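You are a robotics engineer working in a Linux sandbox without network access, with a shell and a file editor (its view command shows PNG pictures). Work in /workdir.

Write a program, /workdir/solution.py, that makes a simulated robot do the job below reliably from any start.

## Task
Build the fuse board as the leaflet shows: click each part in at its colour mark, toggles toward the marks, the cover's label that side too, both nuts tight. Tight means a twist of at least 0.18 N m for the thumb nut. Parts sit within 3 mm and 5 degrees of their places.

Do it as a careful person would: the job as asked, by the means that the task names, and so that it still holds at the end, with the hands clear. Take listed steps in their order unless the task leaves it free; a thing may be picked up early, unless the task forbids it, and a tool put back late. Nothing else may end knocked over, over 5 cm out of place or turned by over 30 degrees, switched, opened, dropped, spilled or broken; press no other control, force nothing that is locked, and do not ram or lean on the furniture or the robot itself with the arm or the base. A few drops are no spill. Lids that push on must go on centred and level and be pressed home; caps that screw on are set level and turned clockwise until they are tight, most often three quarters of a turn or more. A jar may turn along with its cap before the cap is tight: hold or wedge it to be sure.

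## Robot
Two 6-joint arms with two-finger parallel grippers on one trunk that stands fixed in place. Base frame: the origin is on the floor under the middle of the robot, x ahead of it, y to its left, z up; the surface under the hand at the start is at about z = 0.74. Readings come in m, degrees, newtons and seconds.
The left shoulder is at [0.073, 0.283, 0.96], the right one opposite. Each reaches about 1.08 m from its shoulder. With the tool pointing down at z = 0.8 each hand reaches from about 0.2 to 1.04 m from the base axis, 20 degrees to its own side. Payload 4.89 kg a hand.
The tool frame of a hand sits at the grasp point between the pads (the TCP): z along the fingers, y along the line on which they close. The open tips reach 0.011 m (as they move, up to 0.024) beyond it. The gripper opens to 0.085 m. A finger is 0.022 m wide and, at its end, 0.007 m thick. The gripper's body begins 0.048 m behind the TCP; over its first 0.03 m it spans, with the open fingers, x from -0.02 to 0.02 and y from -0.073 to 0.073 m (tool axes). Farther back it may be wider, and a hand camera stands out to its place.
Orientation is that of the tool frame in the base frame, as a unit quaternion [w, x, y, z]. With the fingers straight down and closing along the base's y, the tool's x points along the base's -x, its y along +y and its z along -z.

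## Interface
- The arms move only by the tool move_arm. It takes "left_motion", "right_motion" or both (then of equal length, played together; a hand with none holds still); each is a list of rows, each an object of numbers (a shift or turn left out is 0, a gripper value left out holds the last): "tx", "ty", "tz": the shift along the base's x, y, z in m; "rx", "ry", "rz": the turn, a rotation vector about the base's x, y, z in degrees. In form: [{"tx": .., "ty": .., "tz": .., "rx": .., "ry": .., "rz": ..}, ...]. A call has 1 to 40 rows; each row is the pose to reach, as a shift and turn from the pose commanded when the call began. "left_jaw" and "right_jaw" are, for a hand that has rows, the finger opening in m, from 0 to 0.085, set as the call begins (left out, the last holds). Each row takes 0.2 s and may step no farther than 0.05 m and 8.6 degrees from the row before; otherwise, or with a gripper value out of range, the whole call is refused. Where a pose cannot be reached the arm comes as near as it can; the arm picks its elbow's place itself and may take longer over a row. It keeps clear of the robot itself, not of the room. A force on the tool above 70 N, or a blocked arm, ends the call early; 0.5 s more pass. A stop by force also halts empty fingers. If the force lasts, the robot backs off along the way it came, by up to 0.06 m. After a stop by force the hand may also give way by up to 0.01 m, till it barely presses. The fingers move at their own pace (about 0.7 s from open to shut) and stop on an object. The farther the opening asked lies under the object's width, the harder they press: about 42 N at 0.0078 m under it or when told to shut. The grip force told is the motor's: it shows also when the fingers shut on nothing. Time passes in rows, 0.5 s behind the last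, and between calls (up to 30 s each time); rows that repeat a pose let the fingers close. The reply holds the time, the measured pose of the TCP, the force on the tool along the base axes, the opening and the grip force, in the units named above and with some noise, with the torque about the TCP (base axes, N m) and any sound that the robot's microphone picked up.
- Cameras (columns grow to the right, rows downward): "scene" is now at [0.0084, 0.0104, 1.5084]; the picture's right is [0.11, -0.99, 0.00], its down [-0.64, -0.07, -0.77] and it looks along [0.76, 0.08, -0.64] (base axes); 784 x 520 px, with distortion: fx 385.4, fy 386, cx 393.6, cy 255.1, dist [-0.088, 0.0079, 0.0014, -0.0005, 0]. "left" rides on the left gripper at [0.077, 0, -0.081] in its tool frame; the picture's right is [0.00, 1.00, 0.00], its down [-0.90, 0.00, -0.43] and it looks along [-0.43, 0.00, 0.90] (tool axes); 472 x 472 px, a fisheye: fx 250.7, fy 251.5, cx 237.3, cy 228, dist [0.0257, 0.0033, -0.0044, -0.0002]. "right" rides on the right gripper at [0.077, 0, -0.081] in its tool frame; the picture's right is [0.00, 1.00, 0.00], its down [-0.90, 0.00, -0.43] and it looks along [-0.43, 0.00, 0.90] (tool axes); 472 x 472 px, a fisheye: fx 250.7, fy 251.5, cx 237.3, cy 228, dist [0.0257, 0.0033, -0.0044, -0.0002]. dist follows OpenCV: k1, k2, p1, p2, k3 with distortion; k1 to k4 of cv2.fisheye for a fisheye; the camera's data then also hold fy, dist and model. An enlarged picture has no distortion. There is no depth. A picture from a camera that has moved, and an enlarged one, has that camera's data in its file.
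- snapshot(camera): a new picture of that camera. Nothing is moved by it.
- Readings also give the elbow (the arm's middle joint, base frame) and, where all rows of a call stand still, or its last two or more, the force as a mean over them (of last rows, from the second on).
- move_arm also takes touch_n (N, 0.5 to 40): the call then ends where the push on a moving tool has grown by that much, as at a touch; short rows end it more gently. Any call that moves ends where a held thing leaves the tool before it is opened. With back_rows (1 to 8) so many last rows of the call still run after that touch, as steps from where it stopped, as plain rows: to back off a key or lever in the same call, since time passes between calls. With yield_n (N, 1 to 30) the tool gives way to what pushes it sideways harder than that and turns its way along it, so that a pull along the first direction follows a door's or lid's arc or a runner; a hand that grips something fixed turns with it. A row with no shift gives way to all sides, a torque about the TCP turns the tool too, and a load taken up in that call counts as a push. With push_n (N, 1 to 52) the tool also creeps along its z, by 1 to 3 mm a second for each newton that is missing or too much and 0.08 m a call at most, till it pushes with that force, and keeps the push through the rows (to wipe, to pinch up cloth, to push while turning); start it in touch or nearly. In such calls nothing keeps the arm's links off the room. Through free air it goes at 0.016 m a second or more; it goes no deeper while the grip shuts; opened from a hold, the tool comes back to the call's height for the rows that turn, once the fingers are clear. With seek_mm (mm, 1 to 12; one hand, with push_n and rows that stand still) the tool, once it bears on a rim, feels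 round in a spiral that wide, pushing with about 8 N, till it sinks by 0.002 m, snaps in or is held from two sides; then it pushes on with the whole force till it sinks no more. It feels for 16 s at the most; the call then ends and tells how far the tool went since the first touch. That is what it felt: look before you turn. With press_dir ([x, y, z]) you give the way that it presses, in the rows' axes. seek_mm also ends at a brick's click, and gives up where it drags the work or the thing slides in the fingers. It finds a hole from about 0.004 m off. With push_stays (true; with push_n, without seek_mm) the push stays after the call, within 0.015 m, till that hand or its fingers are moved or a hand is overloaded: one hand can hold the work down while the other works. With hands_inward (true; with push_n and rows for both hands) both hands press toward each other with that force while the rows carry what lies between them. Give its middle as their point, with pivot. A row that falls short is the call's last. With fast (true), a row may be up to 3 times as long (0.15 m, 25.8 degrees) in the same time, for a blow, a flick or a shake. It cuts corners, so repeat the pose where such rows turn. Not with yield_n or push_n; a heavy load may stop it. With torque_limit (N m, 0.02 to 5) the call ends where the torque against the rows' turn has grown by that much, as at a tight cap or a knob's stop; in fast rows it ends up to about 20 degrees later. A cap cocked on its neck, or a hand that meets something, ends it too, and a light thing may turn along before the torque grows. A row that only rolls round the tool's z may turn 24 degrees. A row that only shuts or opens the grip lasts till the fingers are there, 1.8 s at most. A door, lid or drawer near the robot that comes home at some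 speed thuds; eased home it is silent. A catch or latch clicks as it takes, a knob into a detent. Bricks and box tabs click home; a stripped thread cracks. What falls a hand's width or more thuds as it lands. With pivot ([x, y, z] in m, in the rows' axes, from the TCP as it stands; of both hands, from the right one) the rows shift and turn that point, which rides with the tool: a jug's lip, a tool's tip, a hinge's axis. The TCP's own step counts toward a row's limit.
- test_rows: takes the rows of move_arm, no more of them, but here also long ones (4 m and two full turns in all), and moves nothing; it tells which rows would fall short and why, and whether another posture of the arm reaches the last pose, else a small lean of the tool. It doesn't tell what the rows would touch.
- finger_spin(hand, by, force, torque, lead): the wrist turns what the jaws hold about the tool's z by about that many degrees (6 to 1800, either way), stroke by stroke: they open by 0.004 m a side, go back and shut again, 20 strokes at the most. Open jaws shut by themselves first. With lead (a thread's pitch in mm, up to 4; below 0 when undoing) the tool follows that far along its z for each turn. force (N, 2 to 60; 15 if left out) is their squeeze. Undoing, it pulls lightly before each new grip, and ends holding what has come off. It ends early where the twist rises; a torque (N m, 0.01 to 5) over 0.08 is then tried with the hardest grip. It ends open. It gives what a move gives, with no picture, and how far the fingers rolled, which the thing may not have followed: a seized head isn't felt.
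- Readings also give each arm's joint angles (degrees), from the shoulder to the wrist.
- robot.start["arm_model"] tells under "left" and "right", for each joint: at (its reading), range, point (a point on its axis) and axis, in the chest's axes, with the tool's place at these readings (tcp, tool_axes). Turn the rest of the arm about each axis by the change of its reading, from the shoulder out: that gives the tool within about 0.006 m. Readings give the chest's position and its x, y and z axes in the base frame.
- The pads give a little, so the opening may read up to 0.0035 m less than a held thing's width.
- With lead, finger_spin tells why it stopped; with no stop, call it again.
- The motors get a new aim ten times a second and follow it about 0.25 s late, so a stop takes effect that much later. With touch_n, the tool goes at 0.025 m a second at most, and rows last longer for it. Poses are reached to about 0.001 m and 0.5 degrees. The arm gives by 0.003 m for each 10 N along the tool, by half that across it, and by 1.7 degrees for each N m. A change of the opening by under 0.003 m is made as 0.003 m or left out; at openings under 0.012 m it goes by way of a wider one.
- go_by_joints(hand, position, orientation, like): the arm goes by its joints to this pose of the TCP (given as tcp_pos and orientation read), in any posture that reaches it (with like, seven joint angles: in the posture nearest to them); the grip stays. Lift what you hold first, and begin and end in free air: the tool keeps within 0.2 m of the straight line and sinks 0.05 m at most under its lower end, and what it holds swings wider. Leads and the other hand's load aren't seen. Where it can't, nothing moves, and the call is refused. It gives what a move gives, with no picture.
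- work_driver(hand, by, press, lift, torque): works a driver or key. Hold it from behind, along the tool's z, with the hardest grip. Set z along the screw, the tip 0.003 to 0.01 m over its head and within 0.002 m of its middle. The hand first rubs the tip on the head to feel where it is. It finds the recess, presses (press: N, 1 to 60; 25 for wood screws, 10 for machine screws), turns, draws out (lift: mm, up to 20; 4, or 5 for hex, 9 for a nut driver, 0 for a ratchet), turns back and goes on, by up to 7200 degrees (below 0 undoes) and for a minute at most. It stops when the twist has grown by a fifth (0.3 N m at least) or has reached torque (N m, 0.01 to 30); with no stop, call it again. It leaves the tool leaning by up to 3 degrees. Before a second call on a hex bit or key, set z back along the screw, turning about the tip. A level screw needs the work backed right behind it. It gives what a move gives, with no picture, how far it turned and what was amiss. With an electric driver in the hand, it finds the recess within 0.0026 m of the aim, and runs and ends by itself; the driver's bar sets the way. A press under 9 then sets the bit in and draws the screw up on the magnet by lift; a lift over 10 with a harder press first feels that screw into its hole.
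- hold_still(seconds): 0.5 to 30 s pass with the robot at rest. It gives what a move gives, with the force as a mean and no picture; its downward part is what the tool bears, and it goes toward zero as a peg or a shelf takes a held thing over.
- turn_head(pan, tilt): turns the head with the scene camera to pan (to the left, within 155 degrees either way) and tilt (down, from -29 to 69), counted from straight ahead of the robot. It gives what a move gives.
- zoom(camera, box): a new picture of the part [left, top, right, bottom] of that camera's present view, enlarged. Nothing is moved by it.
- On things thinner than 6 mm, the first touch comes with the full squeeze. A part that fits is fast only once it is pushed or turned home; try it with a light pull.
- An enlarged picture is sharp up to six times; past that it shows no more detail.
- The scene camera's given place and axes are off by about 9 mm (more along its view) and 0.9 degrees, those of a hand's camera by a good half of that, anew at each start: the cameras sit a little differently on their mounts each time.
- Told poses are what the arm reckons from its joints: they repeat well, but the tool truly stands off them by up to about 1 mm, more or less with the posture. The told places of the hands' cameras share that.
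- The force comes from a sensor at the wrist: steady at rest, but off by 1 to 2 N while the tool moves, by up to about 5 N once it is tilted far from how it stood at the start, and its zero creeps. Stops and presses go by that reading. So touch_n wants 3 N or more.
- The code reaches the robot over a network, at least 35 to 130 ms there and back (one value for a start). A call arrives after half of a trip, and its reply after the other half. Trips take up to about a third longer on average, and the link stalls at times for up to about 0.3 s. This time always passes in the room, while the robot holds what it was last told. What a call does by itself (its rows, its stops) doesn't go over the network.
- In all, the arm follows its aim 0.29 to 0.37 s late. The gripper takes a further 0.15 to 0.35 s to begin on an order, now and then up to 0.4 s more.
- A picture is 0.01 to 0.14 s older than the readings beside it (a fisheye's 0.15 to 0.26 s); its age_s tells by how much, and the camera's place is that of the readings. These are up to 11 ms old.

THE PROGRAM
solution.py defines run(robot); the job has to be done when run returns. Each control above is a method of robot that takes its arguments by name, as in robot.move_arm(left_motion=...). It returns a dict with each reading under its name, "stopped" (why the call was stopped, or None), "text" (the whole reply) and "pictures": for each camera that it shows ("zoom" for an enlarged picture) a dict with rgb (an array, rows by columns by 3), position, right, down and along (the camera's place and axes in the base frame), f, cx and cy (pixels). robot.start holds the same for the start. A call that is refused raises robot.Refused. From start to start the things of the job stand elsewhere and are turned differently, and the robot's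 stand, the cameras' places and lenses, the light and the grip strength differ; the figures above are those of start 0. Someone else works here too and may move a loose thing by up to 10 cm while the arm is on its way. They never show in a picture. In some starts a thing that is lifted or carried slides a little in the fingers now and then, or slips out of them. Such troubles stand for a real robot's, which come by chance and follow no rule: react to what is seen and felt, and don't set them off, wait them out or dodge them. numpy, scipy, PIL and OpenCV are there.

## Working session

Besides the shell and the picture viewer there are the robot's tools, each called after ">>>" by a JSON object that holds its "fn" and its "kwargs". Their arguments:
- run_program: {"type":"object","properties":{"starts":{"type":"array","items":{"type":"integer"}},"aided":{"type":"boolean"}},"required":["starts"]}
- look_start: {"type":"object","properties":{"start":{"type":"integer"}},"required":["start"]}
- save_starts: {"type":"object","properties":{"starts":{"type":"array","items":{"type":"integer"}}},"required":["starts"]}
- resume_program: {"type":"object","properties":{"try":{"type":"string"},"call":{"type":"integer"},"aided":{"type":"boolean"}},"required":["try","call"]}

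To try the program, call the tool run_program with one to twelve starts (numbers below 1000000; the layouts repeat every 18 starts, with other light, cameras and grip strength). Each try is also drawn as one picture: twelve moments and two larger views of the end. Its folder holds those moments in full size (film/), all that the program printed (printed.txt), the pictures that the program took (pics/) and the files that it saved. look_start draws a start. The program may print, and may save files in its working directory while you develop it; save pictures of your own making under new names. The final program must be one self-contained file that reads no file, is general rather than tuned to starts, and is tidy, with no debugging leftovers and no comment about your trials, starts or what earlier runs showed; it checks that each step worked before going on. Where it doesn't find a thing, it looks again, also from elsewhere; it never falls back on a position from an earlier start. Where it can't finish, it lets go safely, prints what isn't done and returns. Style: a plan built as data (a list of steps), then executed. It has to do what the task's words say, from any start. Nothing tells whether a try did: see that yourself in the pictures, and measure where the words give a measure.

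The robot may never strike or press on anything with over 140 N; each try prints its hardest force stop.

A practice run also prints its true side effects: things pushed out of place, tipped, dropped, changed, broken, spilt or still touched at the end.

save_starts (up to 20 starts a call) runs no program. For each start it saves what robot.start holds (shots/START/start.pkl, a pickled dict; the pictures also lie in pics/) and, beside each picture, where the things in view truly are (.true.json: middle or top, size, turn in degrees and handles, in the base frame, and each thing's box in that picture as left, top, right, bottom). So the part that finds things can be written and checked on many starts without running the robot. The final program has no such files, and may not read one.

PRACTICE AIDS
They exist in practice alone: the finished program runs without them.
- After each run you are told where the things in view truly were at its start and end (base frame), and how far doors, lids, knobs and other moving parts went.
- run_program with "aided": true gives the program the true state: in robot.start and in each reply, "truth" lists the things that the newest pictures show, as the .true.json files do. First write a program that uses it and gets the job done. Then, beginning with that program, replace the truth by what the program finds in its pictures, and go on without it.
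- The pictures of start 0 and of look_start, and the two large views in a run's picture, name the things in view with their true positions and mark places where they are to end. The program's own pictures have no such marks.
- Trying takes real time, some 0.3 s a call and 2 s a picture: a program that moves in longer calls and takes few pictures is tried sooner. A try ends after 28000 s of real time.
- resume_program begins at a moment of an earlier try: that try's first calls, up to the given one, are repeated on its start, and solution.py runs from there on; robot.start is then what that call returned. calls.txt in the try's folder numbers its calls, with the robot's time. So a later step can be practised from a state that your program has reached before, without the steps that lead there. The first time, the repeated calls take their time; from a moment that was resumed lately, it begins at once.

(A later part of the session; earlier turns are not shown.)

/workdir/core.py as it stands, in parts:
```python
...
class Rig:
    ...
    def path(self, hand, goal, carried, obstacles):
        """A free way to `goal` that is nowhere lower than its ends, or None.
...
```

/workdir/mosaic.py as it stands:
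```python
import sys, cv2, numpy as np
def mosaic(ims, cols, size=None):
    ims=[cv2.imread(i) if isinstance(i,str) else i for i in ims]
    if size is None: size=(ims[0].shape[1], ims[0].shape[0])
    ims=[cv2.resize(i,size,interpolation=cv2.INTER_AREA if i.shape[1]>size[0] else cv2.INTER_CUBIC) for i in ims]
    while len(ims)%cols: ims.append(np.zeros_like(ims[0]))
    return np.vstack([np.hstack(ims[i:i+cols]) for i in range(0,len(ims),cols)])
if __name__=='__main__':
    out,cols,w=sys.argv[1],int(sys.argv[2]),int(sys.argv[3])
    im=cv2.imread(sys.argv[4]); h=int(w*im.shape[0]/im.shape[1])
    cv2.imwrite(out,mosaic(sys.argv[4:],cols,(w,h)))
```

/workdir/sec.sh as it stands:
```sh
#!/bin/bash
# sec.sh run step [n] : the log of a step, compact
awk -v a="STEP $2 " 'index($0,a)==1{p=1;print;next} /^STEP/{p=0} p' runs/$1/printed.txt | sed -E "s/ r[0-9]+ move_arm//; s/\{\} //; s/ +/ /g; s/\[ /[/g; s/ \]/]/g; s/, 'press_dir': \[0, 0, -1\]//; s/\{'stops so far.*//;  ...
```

>>> {"fn": "run_program", "kwargs": {"starts": [2,4,6,7,9], "aided": true}}

```text
start 2: the program ran to its end; ended at 861 s after 675 calls; force stops 0; side effects: none; picture: runs/013_start2/film.png
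truly, at the start (base frame, m): fuse board cover middle [0.805, 0.41, 0.769], turned 167.0 degrees; main switch middle [0.92, -0.349, 0.758], turned -45.0 degrees; trip switch middle [0.693, -0.178, 0.758], turned 61.0 degrees; yellow breaker middle [0.893, -0.223, 0.749], turned 148.0 degrees; black breaker middle [0.935, -0.09, 0.749], turned 160.0 degrees; black breaker middle [0.921, 0.004, 0.749], turned -84.0 degrees; yellow breaker middle [0.6, -0.293, 0.749], turned 86.0 degrees; green breaker middle [0.605, -0.405, 0.749], turned -59.0 degrees; green breaker middle [0.792, -0.38, 0.749], turned 81.0 degrees; end stop middle [0.634, -0.061, 0.745], turned 30.0 degrees; thumb nut middle [0.564, 0.349, 0.748], turned 161.0 degrees; end stop middle [0.781, -0.285, 0.745], turned 7.0 degrees; thumb nut middle [0.605, 0.121, 0.748], turned 133.0 degrees; neutral bar middle [0.614, 0.048, 0.747], turned -111.0 degrees; neutral bar middle [0.926, 0.135, 0.747], turned -46.0 degrees; earth bar middle [0.577, 0.193, 0.747], turned 150.0 degrees
truly, at the end (base frame, m): fuse board cover middle [0.805, 0.41, 0.769], turned 167.0 degrees; main switch middle [0.92, -0.349, 0.758], turned -45.0 degrees; trip switch middle [0.693, -0.178, 0.758], turned 61.0 degrees; yellow breaker middle [0.893, -0.223, 0.749], turned 148.0 degrees; black breaker middle [0.935, -0.09, 0.749], turned 160.0 degrees; black breaker middle [0.921, 0.004, 0.749], turned -84.0 degrees; green breaker middle [0.792, -0.38, 0.749], turned 81.0 degrees; end stop middle [0.634, -0.061, 0.745], turned 30.0 degrees; thumb nut middle [0.564, 0.349, 0.748], turned 161.0 degrees; end stop middle [0.781, -0.285, 0.745], turned 7.0 degrees; thumb nut middle [0.605, 0.121, 0.748], turned 133.0 degrees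; neutral bar middle [0.833, 0.05, 0.758], turned -90.0 degrees; neutral bar middle [0.833, 0.126, 0.758], turned -90.0 degrees; earth bar middle [0.589, 0.227, 0.753], turned -180.0 degrees; fuse board back middle [0.77, 0.05, 0.775], turned -90.0 degrees

start 4: the program ran to its end; ended at 981 s after 734 calls; force stops 0; side effects: none; picture: runs/013_start4/film.png
truly, at the start (base frame, m): fuse board cover middle [0.871, 0.383, 0.769], turned -82.0 degrees; main switch middle [0.978, -0.009, 0.758], turned -10.0 degrees; trip switch middle [0.93, -0.46, 0.758], turned 48.0 degrees; yellow breaker middle [0.702, -0.457, 0.749], turned -138.0 degrees; black breaker middle [1.001, -0.262, 0.749], turned 115.0 degrees; black breaker middle [0.609, -0.321, 0.749], turned 121.0 degrees; yellow breaker middle [0.822, -0.226, 0.749], turned -85.0 degrees; green breaker middle [0.967, -0.146, 0.749], turned 155.0 degrees; green breaker middle [0.633, -0.198, 0.749], turned -124.0 degrees; end stop middle [0.732, -0.268, 0.745], turned 13.0 degrees; thumb nut middle [0.718, 0.252, 0.748], turned 15.0 degrees; end stop middle [0.837, -0.408, 0.745], turned 82.0 degrees; thumb nut middle [0.65, 0.202, 0.748], turned 92.0 degrees; neutral bar middle [0.676, 0.134, 0.747], turned 111.0 degrees; neutral bar middle [0.642, -0.013, 0.747], turned -29.0 degrees; earth bar middle [0.689, 0.321, 0.747], turned -150.0 degrees
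truly, at the end (base frame, m): fuse board cover middle [0.871, 0.383, 0.769], turned -82.0 degrees; main switch middle [0.978, -0.009, 0.758], turned -10.0 degrees; trip switch middle [0.93, -0.46, 0.758], turned 48.0 degrees; yellow breaker middle [0.702, -0.457, 0.749], turned -138.0 degrees; black breaker middle [1.001, -0.262, 0.749], turned 115.0 degrees; black breaker middle [0.609, -0.321, 0.749], turned 121.0 degrees; yellow breaker middle [0.822, -0.226, 0.749], turned -85.0 degrees; green breaker middle [0.967, -0.146, 0.749], turned 155.0 degrees; green breaker middle [0.633, -0.198, 0.749], turned -124.0 degrees; end stop middle [0.732, -0.268, 0.745], turned 13.0 degrees; thumb nut middle [0.718, 0.252, 0.748], turned 15.0 degrees; end stop middle [0.837, -0.408, 0.745], turned 82.0 degrees; thumb nut middle [0.65, 0.202, 0.748], turned 92.0 degrees; neutral bar middle [0.883, 0.126, 0.758], turned 90.0 degrees; neutral bar middle [0.883, 0.05, 0.758], turned -90.0 degrees; earth bar middle [0.883, -0.026, 0.758], turned 90.0 degrees

start 6: the program ran to its end; ended at 946 s after 786 calls; force stops 1, the hardest at 70 N; side effects: none; picture: runs/013_start6/film.png
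truly, at the start (base frame, m): fuse board cover middle [0.844, 0.384, 0.769], turned 29.0 degrees; main switch middle [0.824, -0.231, 0.758], turned 83.0 degrees; trip switch middle [0.723, -0.442, 0.758], turned 77.0 degrees; yellow breaker middle [0.619, -0.402, 0.749], turned 49.0 degrees; black breaker middle [0.955, -0.446, 0.749], turned -99.0 degrees; black breaker middle [0.678, -0.26, 0.749], turned 143.0 degrees; yellow breaker middle [0.835, -0.516, 0.749], turned -94.0 degrees; green breaker middle [0.828, -0.354, 0.749], turned -30.0 degrees; green breaker middle [0.928, -0.148, 0.749], turned -1.0 degrees; end stop middle [0.64, -0.165, 0.745], turned -153.0 degrees; thumb nut middle [0.567, 0.347, 0.748], turned -170.0 degrees; end stop middle [0.575, -0.26, 0.745], turned -121.0 degrees; thumb nut middle [0.743, 0.201, 0.748], turned -81.0 degrees; neutral bar middle [0.603, 0.16, 0.747], turned 42.0 degrees; neutral bar middle [0.579, -0.334, 0.747], turned 140.0 degrees; earth bar middle [0.626, -0.085, 0.747], turned -151.0 degrees
truly, at the end (base frame, m): fuse board cover middle [0.844, 0.384, 0.769], turned 29.0 degrees; main switch middle [0.772, 0.073, 0.784], turned -90.0 degrees; trip switch middle [0.772, 0.037, 0.784], turned -90.0 degrees; yellow breaker middle [0.772, -0.045, 0.784], turned -90.0 degrees; black breaker middle [0.772, -0.009, 0.784], turned -90.0 degrees; black breaker middle [0.772, -0.027, 0.784], turned -90.0 degrees; yellow breaker middle [0.772, 0.009, 0.784], turned -90.0 degrees; green breaker middle [0.828, -0.354, 0.749], turned -30.0 degrees; green breaker middle [0.928, -0.148, 0.749], turned -1.0 degrees; end stop middle [0.64, -0.165, 0.745], turned -153.0 degrees; thumb nut middle [0.567, 0.347, 0.748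], turned -170.0 degrees; end stop middle [0.575, -0.26, 0.745], turned -121.0 degrees; thumb nut middle [0.743, 0.201, 0.748], turned -81.0 degrees; neutral bar middle [0.834, 0.0, 0.758], turned 90.0 degrees; neutral bar middle [0.835, 0.076, 0.758], turned 90.0 degrees; earth bar middle [0.834, -0.076, 0.758], turned -90.0 degrees

start 7: the program ran to its end; ended at 1359 s after 661 calls; force stops 0; side effects: none; picture: runs/013_start7/film.png
truly, at the start (base frame, m): fuse board cover middle [0.766, 0.38, 0.769], turned 97.0 degrees; main switch middle [0.789, -0.384, 0.758], turned 66.0 degrees; trip switch middle [0.601, -0.553, 0.758], turned -86.0 degrees; yellow breaker middle [1.005, -0.316, 0.749], turned 149.0 degrees; black breaker middle [0.756, -0.263, 0.749], turned -177.0 degrees; black breaker middle [0.68, -0.236, 0.749], turned 96.0 degrees; yellow breaker middle [0.608, -0.406, 0.749], turned 163.0 degrees; green breaker middle [0.859, -0.24, 0.749], turned 163.0 degrees; green breaker middle [0.566, -0.12, 0.749], turned -151.0 degrees; end stop middle [0.578, -0.251, 0.745], turned 18.0 degrees; thumb nut middle [0.637, 0.192, 0.748], turned 43.0 degrees; end stop middle [0.749, -0.498, 0.745], turned 87.0 degrees; thumb nut middle [0.615, 0.095, 0.748], turned 151.0 degrees; neutral bar middle [0.638, 0.013, 0.747], turned 73.0 degrees; neutral bar middle [0.656, -0.11, 0.747], turned 89.0 degrees; earth bar middle [0.863, 0.17, 0.747], turned -60.0 degrees
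truly, at the end (base frame, m): fuse board cover middle [0.768, -0.049, 0.784], turned -90.0 degrees; main switch middle [0.768, 0.022, 0.784], turned -90.0 degrees; trip switch middle [0.768, -0.014, 0.784], turned -90.0 degrees; yellow breaker middle [0.768, -0.041, 0.784], turned -90.0 degrees; black breaker middle [0.768, -0.077, 0.784], turned -90.0 degrees; black breaker middle [0.768, -0.059, 0.784], turned -90.0 degrees; yellow breaker middle [0.767, -0.095, 0.784], turned -90.0 degrees; green breaker middle [0.767, -0.113, 0.784], turned -90.0 degrees; green breaker middle [0.767, -0.131, 0.784], turned -90.0 degrees; end stop middle [0.767, -0.145, 0.765], turned -90.0 degrees; thumb nut middle [0.768, 0.077, 0.806], turned -123.0 degrees; end stop middle [0.768, 0.045, 0.765], turned -90.0 degrees; thumb nut middle [0.767, -0.177, 0.806], turned 24.0 degrees; neutral bar middle [0.831, -0.05, 0.758], turned 90.0 degrees; neutral bar middle [0.831, 0.026, 0.758], turned 90.0 degrees; earth bar middle [0.83, -0.126, 0.758], turned -90.0 degrees

start 9: the program ran to its end; ended at 1536 s after 1088 calls; force stops 0; side effects: none; picture: runs/013_start9/film.png
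truly, at the start (base frame, m): fuse board cover middle [0.886, 0.286, 0.769], turned -7.0 degrees; main switch middle [0.924, -0.01, 0.758], turned -28.0 degrees; trip switch middle [0.754, -0.641, 0.758], turned 94.0 degrees; yellow breaker middle [0.912, -0.413, 0.749], turned -175.0 degrees; black breaker middle [0.797, -0.422, 0.749], turned -45.0 degrees; black breaker middle [0.611, -0.255, 0.749], turned -133.0 degrees; yellow breaker middle [0.934, -0.523, 0.749], turned -106.0 degrees; green breaker middle [0.663, -0.396, 0.749], turned -151.0 degrees; green breaker middle [0.567, -0.386, 0.749], turned -63.0 degrees; end stop middle [0.725, -0.302, 0.745], turned 81.0 degrees; thumb nut middle [0.642, 0.258, 0.748], turned -117.0 degrees; end stop middle [0.94, -0.315, 0.745], turned -18.0 degrees; thumb nut middle [0.834, 0.084, 0.748], turned -88.0 degrees; neutral bar middle [0.775, 0.139, 0.747], turned 26.0 degrees; neutral bar middle [0.592, -0.01, 0.747], turned -112.0 degrees; earth bar middle [0.586, -0.102, 0.747], turned 103.0 degrees
truly, at the end (base frame, m): fuse board cover middle [0.886, 0.286, 0.769], turned -7.0 degrees; main switch middle [0.77, -0.028, 0.784], turned -90.0 degrees; trip switch middle [0.77, -0.064, 0.784], turned -90.0 degrees; yellow breaker middle [0.912, -0.413, 0.749], turned -175.0 degrees; black breaker middle [0.77, -0.109, 0.784], turned -90.0 degrees; black breaker middle [0.677, -0.097, 0.761], turned -180.0 degrees; yellow breaker middle [0.77, -0.091, 0.784], turned -90.0 degrees; green breaker middle [0.663, -0.396, 0.749], turned -151.0 degrees; green breaker middle [0.567, -0.386, 0.749], turned -63.0 degrees; end stop middle [0.725, -0.302, 0.745], turned 81.0 degrees; thumb nut middle [0.642, 0.258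, 0.748], turned -117.0 degrees; end stop middle [0.94, -0.315, 0.745], turned -18.0 degrees; thumb nut middle [0.834, 0.084, 0.748], turned -88.0 degrees; neutral bar middle [0.833, -0.024, 0.758], turned 90.0 degrees; neutral bar middle [0.833, -0.1, 0.758], turned 90.0 degrees; earth bar middle [0.833, -0.176, 0.758], turned -90.0 degrees
```

```bash
cd /workdir; cat > sum.sh <<'EOF'
#!/bin/bash
for d in runs/$1_start*; do echo "== $d: $(grep -c '^STEP' $d/printed.txt) steps; $(grep CKPT $d/printed.txt | tail -1)"; awk '/^STEP/{s=$2;next} !/^  #|^   fit|^ *$|^CKPT|^PLAN|^SURVEY|^  File|^    |^left|^right|^chest|^head/{print s": "$0}' $d/printed.txt | cut -c1-${2:-150} | uniq -c | head -${3:-14}; done
EOF
chmod +x sum.sh; ./sum.sh 013
```

```text
== runs/013_start2: 3 steps; CKPT 178 done 1 rss 243
      8 2: earth bar: the earth bar is not where it was
      1 2: EXC Traceback (most recent call last):
      1 2: core.GiveUp: the earth bar could not be fitted
== runs/013_start4: 4 steps; CKPT 305 done 2 rss 259
      1 2: earth bar: the fingers did not close on the earth bar
      8 3: main switch: no free way for the left hand
      1 3: EXC Traceback (most recent call last):
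      1 3: core.GiveUp: the main switch could not be fitted
== runs/013_start6: 10 steps; CKPT 533 done 8 rss 260
      1 2: earth bar: the earth bar is not where it was
      1 3: main switch: the right hand did not arrive (stopped in row 4 (right hand): the held thing left the tool; the commanded pose is now the measured one
      8 9: green breaker: no free way for the right hand
      1 9: EXC Traceback (most recent call last):
      1 9: core.GiveUp: the green breaker could not be fitted
== runs/013_start7: 16 steps; CKPT 660 done 15 rss 299
      1 14: t_joint angles: [-11.1, -13.0, 0.0, 82.4, 69.4, 89.9, -11.1]
      1 14: fingers rolled: 940.0
      1 14: strokes: 6
      1 14: joint angles: [-11.1, -13.0, 0.0, 82.4, 69.4, 89.9, -11.1]
      1 14: fingers rolled: 900.0
      1 14: strokes: 6
      1 14: fingers rolled: 305.0
      1 14: strokes: 4
      1 14: stopped: the twist at the wrist rose to the torque asked for
      1 15: t_joint angles: [-11.1, -13.0, 0.0, 82.4, 69.4, 89.9, -11.1]
      1 15: fingers rolled: 950.0
      1 15: strokes: 6
      1 15: _joint angles: [-11.1, -13.0, 0.0, 82.4, 69.4, 89.9, -11.1]
      1 15: fingers rolled: 900.0
== runs/013_start9: 8 steps; CKPT 449 done 6 rss 259
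      1 1: neutral bar: the right hand did not arrive (stopped in row 4 (right hand): the held thing left the tool; the commanded pose is now the measured one
      1 2: earth bar: the earth bar is not where it was
      1 7: black breaker: the right hand did not arrive (stopped in row 16 (right hand): the held thing left the tool; the commanded pose is now the measured 
      7 7: black breaker: no black breaker that can be gripped
      1 7: EXC Traceback (most recent call last):
      1 7: core.GiveUp: the black breaker could not be fitted
```

```bash
cd /workdir && ./sec.sh 013_start7 13 | head -30; ./sec.sh 013_start7 14 | head -60 | cut -c1-260
```

```text
STEP 13 cover
PLAN cover 0.2s left cost0.5 w74 lean 0->0 tcp[0. 0. 58.2] from [0.767 0.382] to [0.77 -0.05] up[0 0 1] F
 #582 t915.3 right n12 p[0.4492 -0.3596 1.2697] F[0. -0.5 -0.5] o0.0608 
 #583 t919.6 left n18 {left_jaw: 0.0845} p[0.7666 0.3817 0.8463] F[-1.5 -1.5 -0.3] o0.0851 
 fit examine #587 d[-0.74 0.58 -0.05 0.23 0.07 0.] sup0.80 n383 col[0.9 0.98] f429
 #588 t921.5 left n2 {touch_n: 5} p[0.7657 0.3807 0.8283] F[-0.6 -1.8 -0.2] o0.0851 
 #589 t923.5 left n2 {touch_n: 5} p[0.7667 0.381 0.7988] F[-0.9 -1.8 -0.2] o0.0851 
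 #590 t924.8 left n1 {left_jaw: 0.0615} p[0.7667 0.381 0.799] F[-0.9 -1.9 -0.7] o0.0739 
 #591 t926.2 left n4 p[0.7667 0.3813 0.8942] F[-1. -1. -3.5] o0.0739 
 #592 t931.8 left n24 p[0.7691 -0.0016 0.8944] F[-1.3 -1.7 -2.7] o0.0739 
 #593 t933.6 left n6 p[0.7701 -0.049 0.8946] F[-1.2 -1.6 -2.4] o0.0739 
 fit refine #597 d[-0.74 1.32 -0.11 0.1 -0.01 0.14] sup0.79 n233 col[0.89 0.9] f429
 fit examine_board #601 d[0.04 0.19 0.23 -0. -0.12 -0.09] sup0.57 n845 col[0.49 0.29] f552
 #602 t937.6 left n4 {touch_n: 5} p[0.7696 -0.0493 0.8413] F[-1.4 -1.9 -2.8] o0.0739 
 fit refine #606 d[-0.03 0.06 0.03 0.04 -0.01 0.03] sup0.85 n220 col[0.92 0.87] f429
 #607 t939.1 left n3 p[0.7687 -0.0503 0.8406] F[-0.7 -1.4 -2.7] o0.0739 
 #608 t940.4 left n3 p[0.7693 -0.0492 0.8401] F[-0.9 -2.4 -2.7] o0.0739 
 #609 t944.1 left n17 {touch_n: 5} p[0.7702 -0.0498 0.8133] F[-0.7 -2.8 -1.9] o0.0739 TOUCH@16
 #610 t946.6 left n9 {push_n: 10} p[0.7701 -0.0498 0.8133] F[0.3 -4.4 8.] o0.0739 
 #611 t949.1 left n9 {push_n: 2} p[0.7701 -0.0498 0.8133] F[-0.3 -5.1 -1.] o0.0739 
 #612 t950.3 left n1 {left_jaw: 0.0849} p[0.7703 -0.049 0.8125] F[-0.7 -2.1 0.4] o0.0851 
 #613 t951.4 left n2 p[0.7693 -0.0489 0.8456] F[-0.7 -1.7 -0.9] o0.0851 
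 fit inspect #617 d[-0.14 -0.22 0.59 -0.16 0.18 0.03] sup0.84 n244 col[0.93 0.88] f428
CKPT 617 done 13 rss 294
STEP 14 thumb nut
PLAN thumb nut 0.2s right cost0.7 w25 lean 0->0 tcp[0. 0. 26.3] from [0.639 0.193] to [0.77 0.077] up[0 0 1] F
 #618 t955.5 left n15 p[0.4506 0.3598 1.2695] F[-1.5 -2.1 -0.5] o0.0851 
 #619 t959.8 right n18 {right_jaw: 0.036} p[0.6383 0.1931 0.8541] F[-0.7 -0.8 0.1] o0.0355 
 fit examine #620 d[0.26 0.17 0.03 0. 0.01 2.49] sup0.93 n72 col[0.78 1.] f982
 #621 t963.4 right n4 {touch_n: 5} p[0.6384 0.192 0.7962] F[-0.6 -0.5 0.1] o0.0355 
 #622 t965.4 right n2 {touch_n: 5} p[0.6377 0.192 0.7671] F[-0.4 -0.9 0.2] o0.0355 
 #623 t966.7 right n1 {right_jaw: 0.013} p[0.6377 0.192 0.7672] F[-0.3 -0.9 -0.1] o0.0256 
 #624 t968.2 right n4 p[0.6376 0.1917 0.8621] F[-0.8 -0.9 -1.] o0.0256 
 #625 t973.1 right n21 p[0.7698 0.0769 0.8621] F[-0.5 -0.2 -0.4] o0.0256 
 fit refine #626 d[-0.16 -0.44 0.37 0.01 -0.09 0.] sup0.81 n72 col[0.8 1.] f652
 fit examine_board #630 d[-1.06 -0.26 -0.33 -0.05 -0.09 -0.05] sup0.63 n599 col[0.96 0.65] f662
 #631 t975.5 right n3 {touch_n: 5} p[0.77 0.0773 0.8412] F[0. -0.6 -0.2] o0.0256 
 fit refine #632 d[-0.07 -0.01 0.05 0. 0.11 -0.] sup0.82 n72 col[0.85 1.] f651
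 #633 t976.8 right n3 p[0.77 0.0773 0.8412] F[-0.4 -0.6 -0.2] o0.0256 
 #634 t988.1 right n9 {push_n: 6, seek_mm: 3} p[0.7688 0.0772 0.831] F[0.2 -0.4 0.3] o0.0253 stopped in row 9 (right hand): it sank and bears again, or is held from two s
 #635 t1051.3 r1124 finger_spin right n0 {hand: right, by: 1800, torque: 0.3, lead: 1.0} p[0.768 0.0777 0.8296] F[-0.5 -0.6 -0.4] o0.0384 {fingers rolled: 940.0, strokes:
t_joint angles: [-11.1, -13.0, 0.0, 82.4, 69.4, 89.9, -11.1]
left_elbow: [-0.032, 0.3951, 1.374]
right_tcp_pos: [0.768, 0.0777, 0.8296]
right_orientation: [-0.002, 0.898, 0.439, 0.007]
right_ft_force: [-0.5, -0.6, -0.4]
right_mean force: [0.03, -0.55, -0.41]
right_moment: [0.07, -0.11, 0.01]
right_opening: 0.0384
right_grip_force: 0.1
right_joint angles: [26.1, 61.0, 0.0, 43.1, 104.9, 89.7, 154.0]
right_elbow: [0.391, -0.25, 1.1661]
chest position: [0.0001, -0.0, 0.9601]
chest axes: [[1.0, 0.0, 0.0], [0.0, 1.0, 0.0], [0.0, 0.0, 1.0]]
head pan, tilt: [0.0, 45.0]
fingers rolled: 940.0
strokes: 6
 #636 t1115.1 r1214 finger_spin right n0 {hand: right, by: 1800, torque: 0.3, lead: 1.0} p[0.7684 0.077 0.8279] F[-0.5 -0.9 -0.5] o0.0384 {fingers rolled: 900.0, strokes:
joint angles: [-11.1, -13.0, 0.0, 82.4, 69.4, 89.9, -11.1]
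left_elbow: [-0.032, 0.3951, 1.374]
right_tcp_pos: [0.7684, 0.077, 0.8279]
right_orientation: [0.001, 0.898, 0.44, 0.002]
right_ft_force: [-0.5, -0.9, -0.5]
right_mean force: [-0.38, -0.62, -0.31]
right_moment: [0.11, -0.08, -0.01]
right_opening: 0.0384
right_grip_force: 0.0
right_joint angles: [26.2, 61.5, 0.0, 42.3, 104.0, 90.2, 154.0]
right_elbow: [0.3921, -0.2489, 1.163]
chest position: [0.0001, -0.0, 0.9601]
chest axes: [[1.0, 0.0, 0.0], [0.0, 1.0, 0.0], [0.0, 0.0, 1.0]]
head pan, tilt: [0.0, 45.0]
fingers rolled: 900.0
strokes: 6
 #637 t1151.4 r1273 finger_spin right n0 {hand: right, by: 1800, torque: 0.3, lead: 1.0} p[0.7685 0.0772 0.8265] F[-0.3 -0.5 -0.4] o0.0384 the twist at the wrist rose to 

left_elbow: [-0.032, 0.3951, 1.374]
right_tcp_pos: [0.7685, 0.0772, 0.8265]
right_orientation: [0.004, 0.406, 0.914, 0.0]
right_ft_force: [-0.3, -0.5, -0.4]
right_mean force: [-0.48, -0.46, -0.32]
right_moment: [0.06, -0.05, -0.02]
right_opening: 0.0384
right_grip_force: 0.0
```

```bash
cd /workdir && grep -n "finger_spin\|seek_mm" runs/013_start7/printed.txt | cut -c1-420; grep -A12 "^head pan" runs/013_start7/printed.txt | grep -v "^left\|^right\|^chest\|^head\|^--\|^  #\|joint" | head -30; ls runs/013_start7 | grep -v "^f0\|^ck"; tail -5 runs/013_start7/calls.txt
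```

```text
553:  #634 t988.1 r1038 move_arm right n9 {'push_n': 6, 'press_dir': [0, 0, -1], 'seek_mm': 3} p[0.7688 0.0772 0.831 ] F[ 0.2 -0.4  0.3] M[ 0.14 -0.01  0.01] o0.0253 stopped in row 9 (right hand): it sank and bears again, or is held from two sides; the commanded pose is now the measured one {'the right tool went since the first touch': [-0.0008, 0.0001, -0.0001]}
554:  #635 t1051.3 r1124 finger_spin right n0 {'hand': 'right', 'by': 1800, 'torque': 0.3, 'lead': 1.0} p[0.768  0.0777 0.8296] F[-0.5 -0.6 -0.4] M[ 0.07 -0.11  0.01] o0.0384  {'fingers rolled': 940.0, 'strokes': 6}
571:  #636 t1115.1 r1214 finger_spin right n0 {'hand': 'right', 'by': 1800, 'torque': 0.3, 'lead': 1.0} p[0.7684 0.077  0.8279] F[-0.5 -0.9 -0.5] M[ 0.11 -0.08 -0.01] o0.0384  {'fingers rolled': 900.0, 'strokes': 6}
588:  #637 t1151.4 r1273 finger_spin right n0 {'hand': 'right', 'by': 1800, 'torque': 0.3, 'lead': 1.0} p[0.7685 0.0772 0.8265] F[-0.3 -0.5 -0.4] M[ 0.06 -0.05 -0.02] o0.0384 the twist at the wrist rose to the torque asked for {'fingers rolled': 305.0, 'strokes': 4}
624:  #654 t1190.5 r1340 move_arm right n9 {'push_n': 6, 'press_dir': [0, 0, -1], 'seek_mm': 3} p[ 0.7677 -0.1777  0.8304] F[7.6 4.6 8.6] M[ 0.09  0.09 -0.02] o0.0253  {'the right tool went since the first touch': [-0.0023, -0.0005, -0.0004]}
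625:  #655 t1254.3 r1443 finger_spin right n0 {'hand': 'right', 'by': 1800, 'torque': 0.3, 'lead': 1.0} p[ 0.768  -0.1767  0.8291] F[-0.5 -0.9 -0.3] M[ 0.11 -0.08 -0.01] o0.0381  {'fingers rolled': 950.0, 'strokes': 6}
642:  #656 t1316.7 r1543 finger_spin right n0 {'hand': 'right', 'by': 1800, 'torque': 0.3, 'lead': 1.0} p[ 0.7673 -0.1774  0.8273] F[-0.4 -0.5  0. ] M[ 0.06 -0.07 -0.01] o0.0384  {'fingers rolled': 900.0, 'strokes': 6}
659:  #657 t1353.2 r1608 finger_spin right n0 {'hand': 'right', 'by': 1800, 'torque': 0.3, 'lead': 1.0} p[ 0.7678 -0.1769  0.8263] F[-0.4 -0.1  0.3] M[ 0.01 -0.06 -0.01] o0.0384 the twist at the wrist rose to the torque asked for {'fingers rolled': 305.0, 'strokes': 4}
fingers rolled: 940.0
strokes: 6
fingers rolled: 900.0
strokes: 6

fingers rolled: 305.0
strokes: 4
stopped: the twist at the wrist rose to the torque asked for
   fit inspect #640 d[ 0.88 -0.85  0.46 -0.23  0.07  0.  ] sup0.96 n72 col[0.82 1.  ] f923
CKPT 640 done 14 rss 299
STEP 15 thumb nut
PLAN thumb nut 0.1s right cost0.7 w25 lean 0->0 tcp[ 0.   0.  26.3] from [0.617 0.095] to [ 0.77  -0.175] up[0 0 1] F
   fit examine #642 d[-0.52  0.91 -0.01 -0.    0.01 -0.  ] sup0.93 n72 col[0.77 1.  ] f998
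fingers rolled: 950.0
strokes: 6
fingers rolled: 900.0
strokes: 6
eft_elbow: [-0.032, 0.3951, 1.374]
fingers rolled: 305.0
strokes: 4
stopped: the twist at the wrist rose to the torque asked for
   fit inspect #660 d[ 0.58 -2.47  0.42 -0.1   0.05  0.  ] sup0.92 n72 col[0.83 1.  ] f922
CKPT 660 done 15 rss 299
ALLDONE
                                                                                                                                                      
                                                                                                                                                      
                                                                                                                                                      
calls.txt
film
film.png
pics
printed.txt
solution.py
657 1353.2 s finger_spin
658 1354.7 s move_arm
659 1355.7 s move_arm
660 1355.8 s zoom
661 1358.9 s move_arm
```

View /workdir/runs/013_start7/film.png

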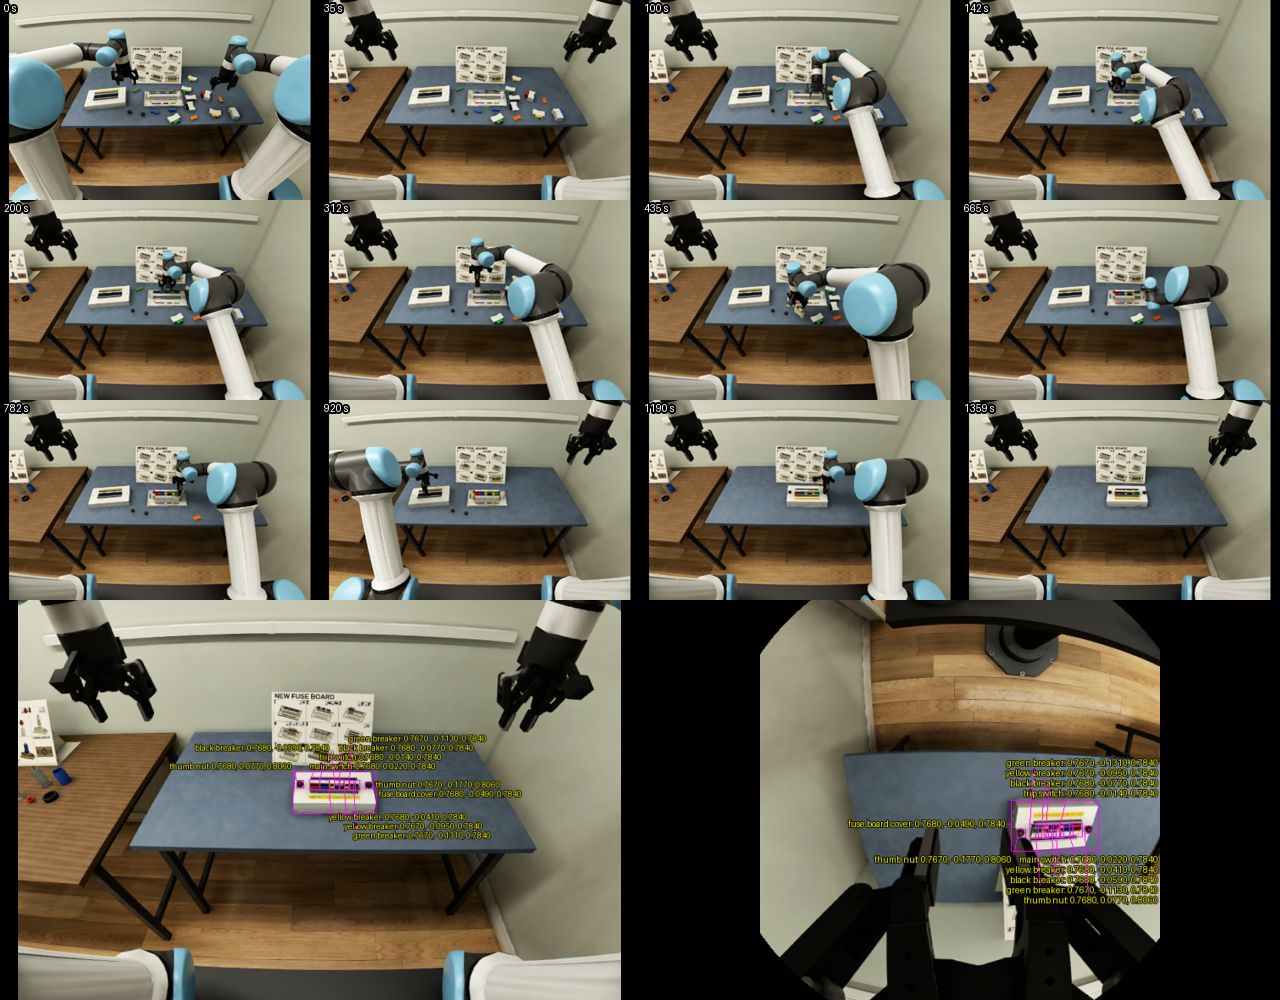

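```bash
cd /workdir && for a in "013_start6 3" "013_start9 1" "013_start9 7"; do ./sec.sh $a | grep -B7 -m1 "held thing" | cut -c1-140; echo; done; grep -h "held thing" runs/013_start*/printed.txt | grep "^  #" | cut -c100-400; ./sec.sh 013_start2 2 | grep -A1 -B1 "fit examine" | head -12;  ./sec.sh 013_start4 2 | grep -B7 "did not close"
```

```text
 fit examine #270 d[1.02 -0.69 0.19 0.04 0.01 0.16] sup0.91 n274 col[0.91 1.] f416
 fit examine #270 d[-1.02 0.7 0.21 -0.01 -0.03 0.2] sup0.71 n273 col[0.51 1.] f416
 #271 t360.2 right n2 {touch_n: 5} p[0.5923 0.002 0.8354] F[0.5 -0.4 -0.3] o0.0561 
 #272 t361.3 right n2 {touch_n: 5} p[0.5923 0.0009 0.8367] F[-0.2 0. -0.7] o0.0561 
 #273 t362.4 right n2 {touch_n: 5} p[0.5925 0.0022 0.8367] F[0.4 -0.2 -0.5] o0.0561 
 #274 t364.5 right n2 {touch_n: 5} p[0.5917 0.0018 0.806] F[0.7 -0.2 0.] o0.0561 
 #275 t365.9 right n1 {right_jaw: 0.0329} p[0.5916 0.0018 0.8062] F[-0.8 -0.3 1.9] o0.0449 
 #276 t367.4 right n4 p[0.5914 0.0019 0.9012] F[0.5 -0.1 -0.3] o0.0333 stopped in row 4 (right hand): the held thing left the tool; the comm

STEP 1 neutral bar
PLAN neutral bar 1.0s right cost4.5 w56 lean 55->35 tcp[0. 15.6 24.5] from [0.605 -0.015] to [0.681 0.135] up[0 0 1]
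 #144 t156.0 right n25 {right_jaw: 0.067} p[0.5818 -0.0054 0.853] F[-1.7 -1.5 0.7] o0.0677 
 fit examine #145 d[0.66 -0.49 1.36 0. 0.02 0.] sup0.69 n122 col[0.94 1.] f755
 #146 t159.4 right n3 {touch_n: 5} p[0.5828 -0.0062 0.7912] F[-2.1 -1.1 1.1] o0.0677 
 #147 t161.4 right n2 {touch_n: 5} p[0.5826 -0.0063 0.7615] F[-1.6 -1.6 0.7] o0.0677 
 #148 t162.7 right n1 {right_jaw: 0.044} p[0.5826 -0.0063 0.7616] F[-1.6 -1.3 1.1] o0.0561 
 #149 t164.3 right n4 p[0.5825 -0.0067 0.8578] F[-1.7 -1.5 0.2] o0.0435 stopped in row 4 (right hand): the held thing left the tool; the com

 #451 t634.9 right n10 {right_jaw: 0.0559} p[0.591 -0.2778 0.8569] F[-0.4 -1.7 0.3] o0.0561 
 fit examine #452 d[0.16 -1.49 -1.67 -3.02 -0.03 0.02] sup0.75 n152 col[0.95 1.] f659
 fit examine #452 d[-0.18 1.49 -1.66 3.01 0.04 0.02] sup0.70 n152 col[0.93 1.] f659
 #453 t638.3 right n3 {touch_n: 5} p[0.5892 -0.2786 0.7952] F[-0.9 -2.1 0.6] o0.0561 
 #454 t640.4 right n2 {touch_n: 5} p[0.5895 -0.2784 0.7665] F[-0.7 -1.8 0.3] o0.0561 
 #455 t641.8 right n1 {right_jaw: 0.0329} p[0.5895 -0.2784 0.7665] F[-0.8 -2.1 1.2] o0.0452 
 #456 t643.3 right n4 p[0.5892 -0.2786 0.8618] F[-0.6 -2.1 -1.1] o0.0452 
 #457 t646.9 right n23 p[0.582 -0.1417 0.9163] F[-1.5 -1.6 0.4] o0.0333 stopped in row 16 (right hand): the held thing left the tool; the co

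 o0.0333 stopped in row 4 (right hand): the held thing left the tool; the commanded pose is now the measured one 
 0.21] o0.0435 stopped in row 4 (right hand): the held thing left the tool; the commanded pose is now the measured one 
  0.14] o0.0333 stopped in row 16 (right hand): the held thing left the tool; the commanded pose is now the measured one {'heard': 'thud'}
 #179 t227.9 left n14 {left_jaw: 0.067} p[0.583 0.2017 0.8538] F[-1.2 3.3 -0.4] o0.0669 
 fit examine #180 d[0.1 -0.72 1.25 0. -0.21 0.] sup0.75 n122 col[0.91 1.] f690
 #181 t231.4 left n3 {touch_n: 5} p[0.581 0.2034 0.791] F[-1.9 3.2 -0.8] o0.0669 
--
 #192 t258.5 right n19 {right_jaw: 0.067} p[0.5879 0.2274 0.8511] F[0.4 0.1 0.8] o0.0669 
 fit examine #193 d[1.03 -0.47 -0.01 0.03 -0.02 0.41] sup0.64 n170 col[0.38 1.] f687
earth bar: the earth bar is not where it was
--
 #284 t380.2 right n19 {right_jaw: 0.067} p[0.5895 0.2268 0.8511] F[0.7 0.1 -0.2] o0.0669 
 fit examine #285 d[0.66 0.89 -0.2 0.04 -0.01 -0.22] sup0.68 n170 col[0.4 1.] f683
earth bar: the earth bar is not where it was
--
 #216 t300.9 left n12 p[0.45 0.3595 1.2703] F[-0.9 -0.1 0.] o0.0667 
 #217 t305.0 right n17 {right_jaw: 0.067} p[0.6185 0.0457 0.8457] F[0. -0.2 -0.3] o0.0672 
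 fit examine #218 d[0.28 0.52 0.15 0.03 0.02 -0.36] sup0.79 n169 col[0.75 1.] f671
 #219 t307.7 right n2 {touch_n: 5} p[0.6174 0.0435 0.8034] F[-0.5 -0.7 0.] o0.0672 
 #220 t309.8 right n2 {touch_n: 5} p[0.617 0.0433 0.7725] F[0.3 0.1 0.] o0.0672 
 #221 t311.1 right n1 {right_jaw: 0.044} p[0.617 0.0433 0.7725] F[0.5 0. 0.] o0.0444 
 #222 t312.4 right n1 {right_jaw: 0.067} p[0.617 0.0433 0.7725] F[0.2 0.2 0.2] o0.0672 
earth bar: the fingers did not close on the earth bar
```

```bash
cd /workdir && ls runs/013_start2/f0*examine.jpg | sed -n 5,8p; ls runs/013_start9/pics | tail -3; ls runs/013_start9/film; grep -n "not where" -B2 runs/013_start[69]/printed.txt | grep fit | cut -c1-200
```

```text
runs/013_start2/f0180_examine.jpg
runs/013_start2/f0193_examine.jpg
runs/013_start2/f0285_examine.jpg
runs/013_start2/f0323_examine.jpg
998_zoom.png
999_zoom.json
999_zoom.png
00_0s.png
01_46s.png
02_96s.png
03_156s.png
04_226s.png
05_360s.png
06_499s.png
07_727s.png
08_859s.png
09_1071s.png
10_1262s.png
11_1536s.png
runs/013_start6/printed.txt-100-   fit examine #197 d[ 0.49 -0.7  -0.38 -0.03  0.    0.02] sup0.70 n169 col[0.38 1.  ] f682
runs/013_start9/printed.txt-107-   fit examine #233 d[-0.82  0.08 -0.35 -0.02  0.01 -3.37] sup0.69 n169 col[0.38 1.  ] f709
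```

```bash
cd /workdir && python3 mosaic.py v/a.png 4 380 runs/013_start2/f0193_examine.jpg runs/013_start6/f0197_examine.jpg runs/013_start9/f0233_examine.jpg runs/013_start4/f0218_examine.jpg runs/013_start9/f0452_examine.jpg runs/013_start9/pics/474_zoom.png runs/013_start9/pics/469_zoom.png runs/013_start9/pics/470_zoom.png 2>&1 | tail -1; sed -n '458,500p' runs/013_start9/calls.txt | tr '\n' ';' | cut -c1-900
```

```text
AttributeError: 'NoneType' object has no attribute 'shape'
458 648.3 s move_arm;459 652.0 s move_arm;460 652.0 s zoom;461 652.1 s zoom;462 652.2 s zoom;463 652.3 s zoom;464 652.4 s zoom;465 652.4 s zoom;466 656.7 s move_arm;467 656.7 s zoom;468 656.8 s zoom;469 656.8 s zoom;470 656.9 s zoom;471 657.0 s zoom;472 657.0 s zoom;473 661.2 s move_arm;474 664.7 s move_arm;475 664.8 s zoom;476 664.8 s zoom;477 664.9 s zoom;478 664.9 s zoom;479 665.0 s zoom;480 665.0 s zoom;481 670.8 s move_arm;482 670.8 s zoom;483 670.9 s zoom;484 670.9 s zoom;485 671.0 s zoom;486 671.0 s zoom;487 671.1 s zoom;488 675.4 s move_arm;489 675.4 s zoom;490 675.5 s zoom;491 675.6 s zoom;492 675.6 s zoom;493 675.7 s zoom;494 675.8 s zoom;495 684.4 s move_arm;496 684.4 s zoom;497 684.5 s zoom;498 690.4 s move_arm;499 692.3 s move_arm;500 692.3 s zoom;
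```

View /workdir/v/a.png

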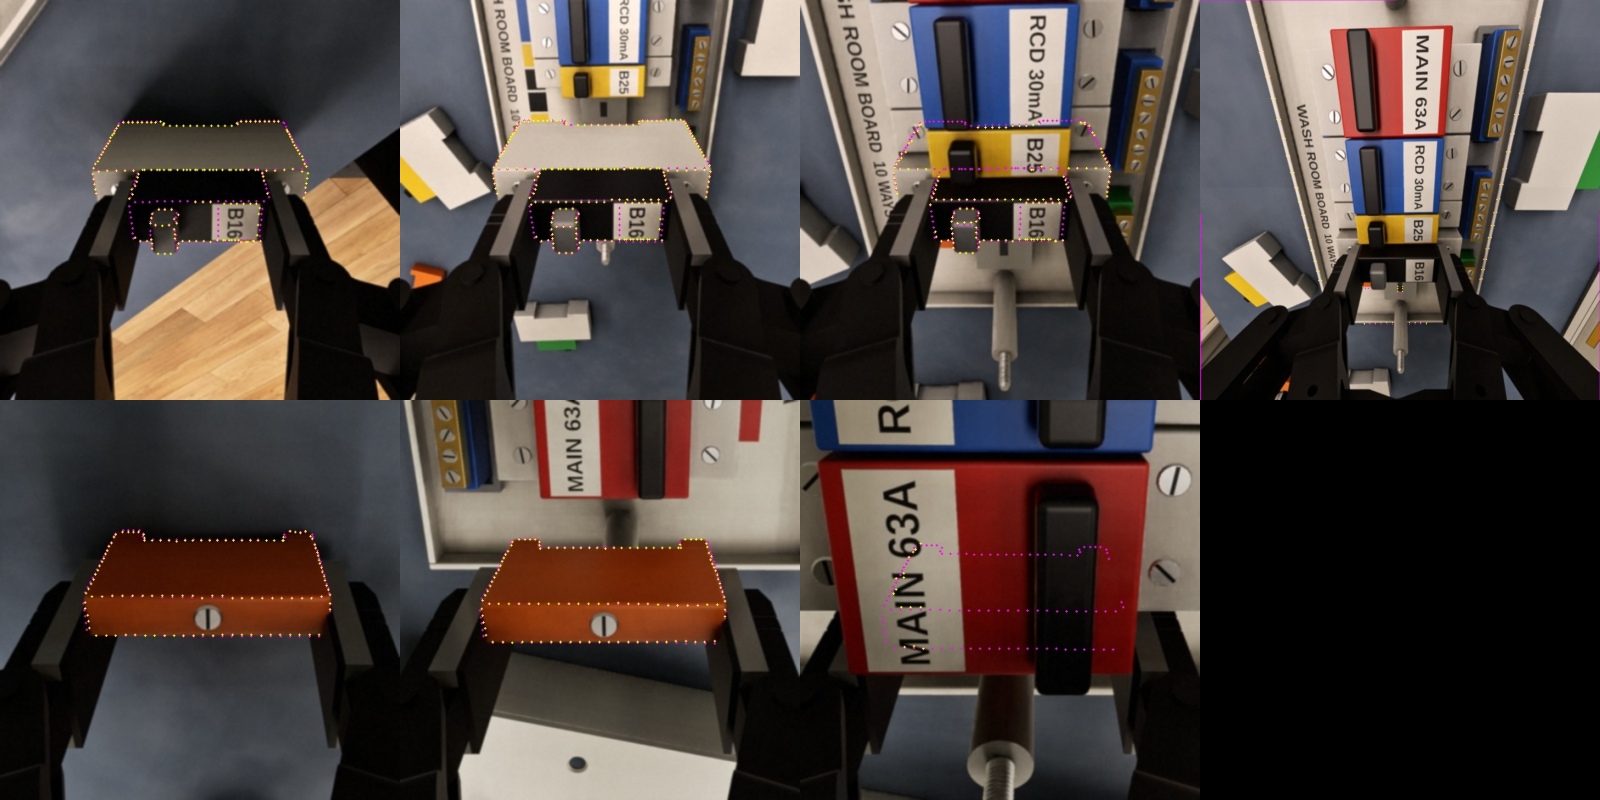

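```bash
cd /workdir && ls runs/013_start9/pics | grep png | sort -n | sed -n '200,203p'; grep -c zoom runs/013_start9/calls.txt; ls runs/013_start9/pics | grep -c png; ls runs/013_start9/pics/46[789]*; python3 mosaic.py v/a.png 4 380 runs/013_start2/f0193_examine.jpg runs/013_start6/f0197_examine.jpg runs/013_start9/f0233_examine.jpg runs/013_start4/f0218_examine.jpg runs/013_start9/f0452_examine.jpg runs/013_start9/pics/46[789]_zoom.png
```

```text
438_zoom.png
439_zoom.png
440_zoom.png
441_zoom.png
632
636ls: cannot access 'runs/013_start9/pics/46[789]*': No such file or directory
[ WARN:0@0.017] global loadsave.cpp:275 findDecoder imread_('runs/013_start9/pics/46[789]_zoom.png'): can't open/read file: check file path/integrity
Traceback (most recent call last):
  File "/workdir/mosaic.py", line 11, in <module>
    cv2.imwrite(out,mosaic(sys.argv[4:],cols,(w,h)))
                    ~~~~~~^^^^^^^^^^^^^^^^^^^^^^^^^
  File "/workdir/mosaic.py", line 5, in mosaic
    ims=[cv2.resize(i,size,interpolation=cv2.INTER_AREA if i.shape[1]>size[0] else cv2.INTER_CUBIC) for i in ims]
                                                           ^^^^^^^
AttributeError: 'NoneType' object has no attribute 'shape'
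```

View /workdir/v/a.png

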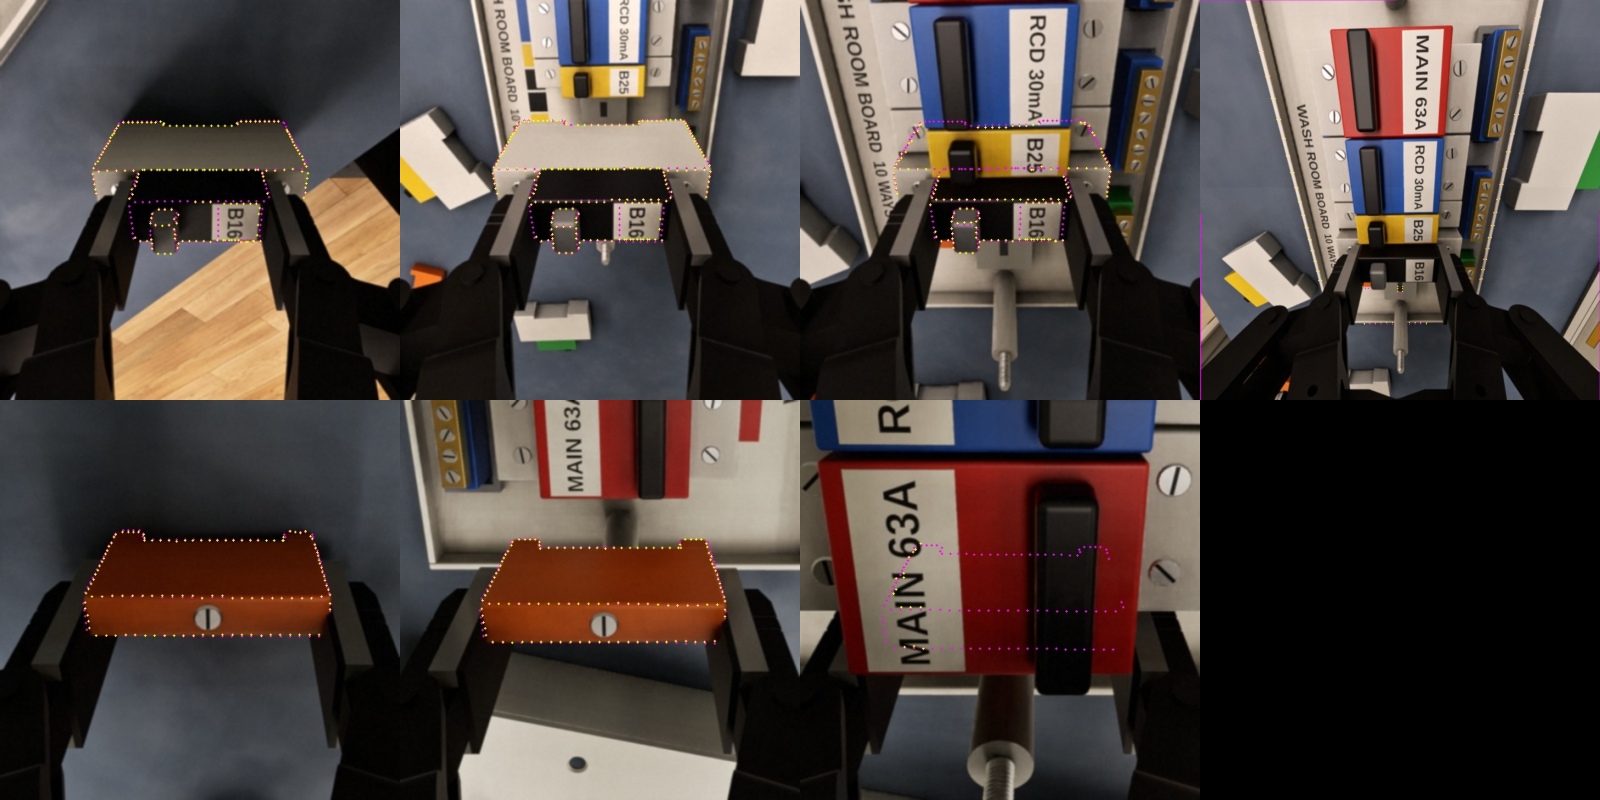

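```bash
cd /workdir && rm -f v/a.png && python3 - <<'EOF'
import glob,re
from mosaic import mosaic
import cv2
calls=[l.split() for l in open('runs/013_start9/calls.txt')]
z=[int(c[0]) for c in calls if c[-1] in('zoom','snapshot')]
pics=sorted(glob.glob('runs/013_start9/pics/*.png'),key=lambda p:int(re.search(r'/(\d+)_',p)[1]))
print(len(z),len(pics),pics[:6],z[:4])
m=dict(zip(z[::-1],pics[::-1]))
fs=['runs/013_start2/f0193_examine.jpg','runs/013_start6/f0197_examine.jpg','runs/013_start9/f0233_examine.jpg','runs/013_start4/f0218_examine.jpg','runs/013_start9/f0452_examine.jpg']+[m[k] for k in (468,469,470)]
cv2.imwrite('v/a.png',mosaic(fs,4,(330,330)))
EOF
ls v/a.png
```

```text
633 636 ['runs/013_start9/pics/011_zoom.png', 'runs/013_start9/pics/106_zoom.png', 'runs/013_start9/pics/1147_zoom.png', 'runs/013_start9/pics/366_zoom.png', 'runs/013_start9/pics/786_zoom.png', 'runs/013_start9/pics/693_zoom.png'] [4, 5, 6, 7]
v/a.png
```

```bash
cd /workdir && cat >> mosaic.py <<'EOF'
def pics_of(run):
    import glob,os
    calls=[l.split() for l in open(f'/workdir/runs/{run}/calls.txt')]
    z=[int(c[0]) for c in calls if c[-1] in('zoom','snapshot')]
    pics=sorted(glob.glob(f'/workdir/runs/{run}/pics/*.png'),key=lambda p:int(os.path.basename(p).split('_')[0]))
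    return dict(zip(z[::-1],pics[::-1]))
EOF
rm v/a.png; python3 - <<'EOF'
from mosaic import *
m=pics_of('013_start9')
fs=['runs/013_start2/f0193_examine.jpg','runs/013_start6/f0197_examine.jpg','runs/013_start9/f0233_examine.jpg','runs/013_start4/f0218_examine.jpg','runs/013_start9/f0452_examine.jpg']+[m[k] for k in (468,469,470)]
cv2.imwrite('v/a.png',mosaic(fs,4,(330,330)))
EOF
ls v/a.png
```

```text
v/a.png
```

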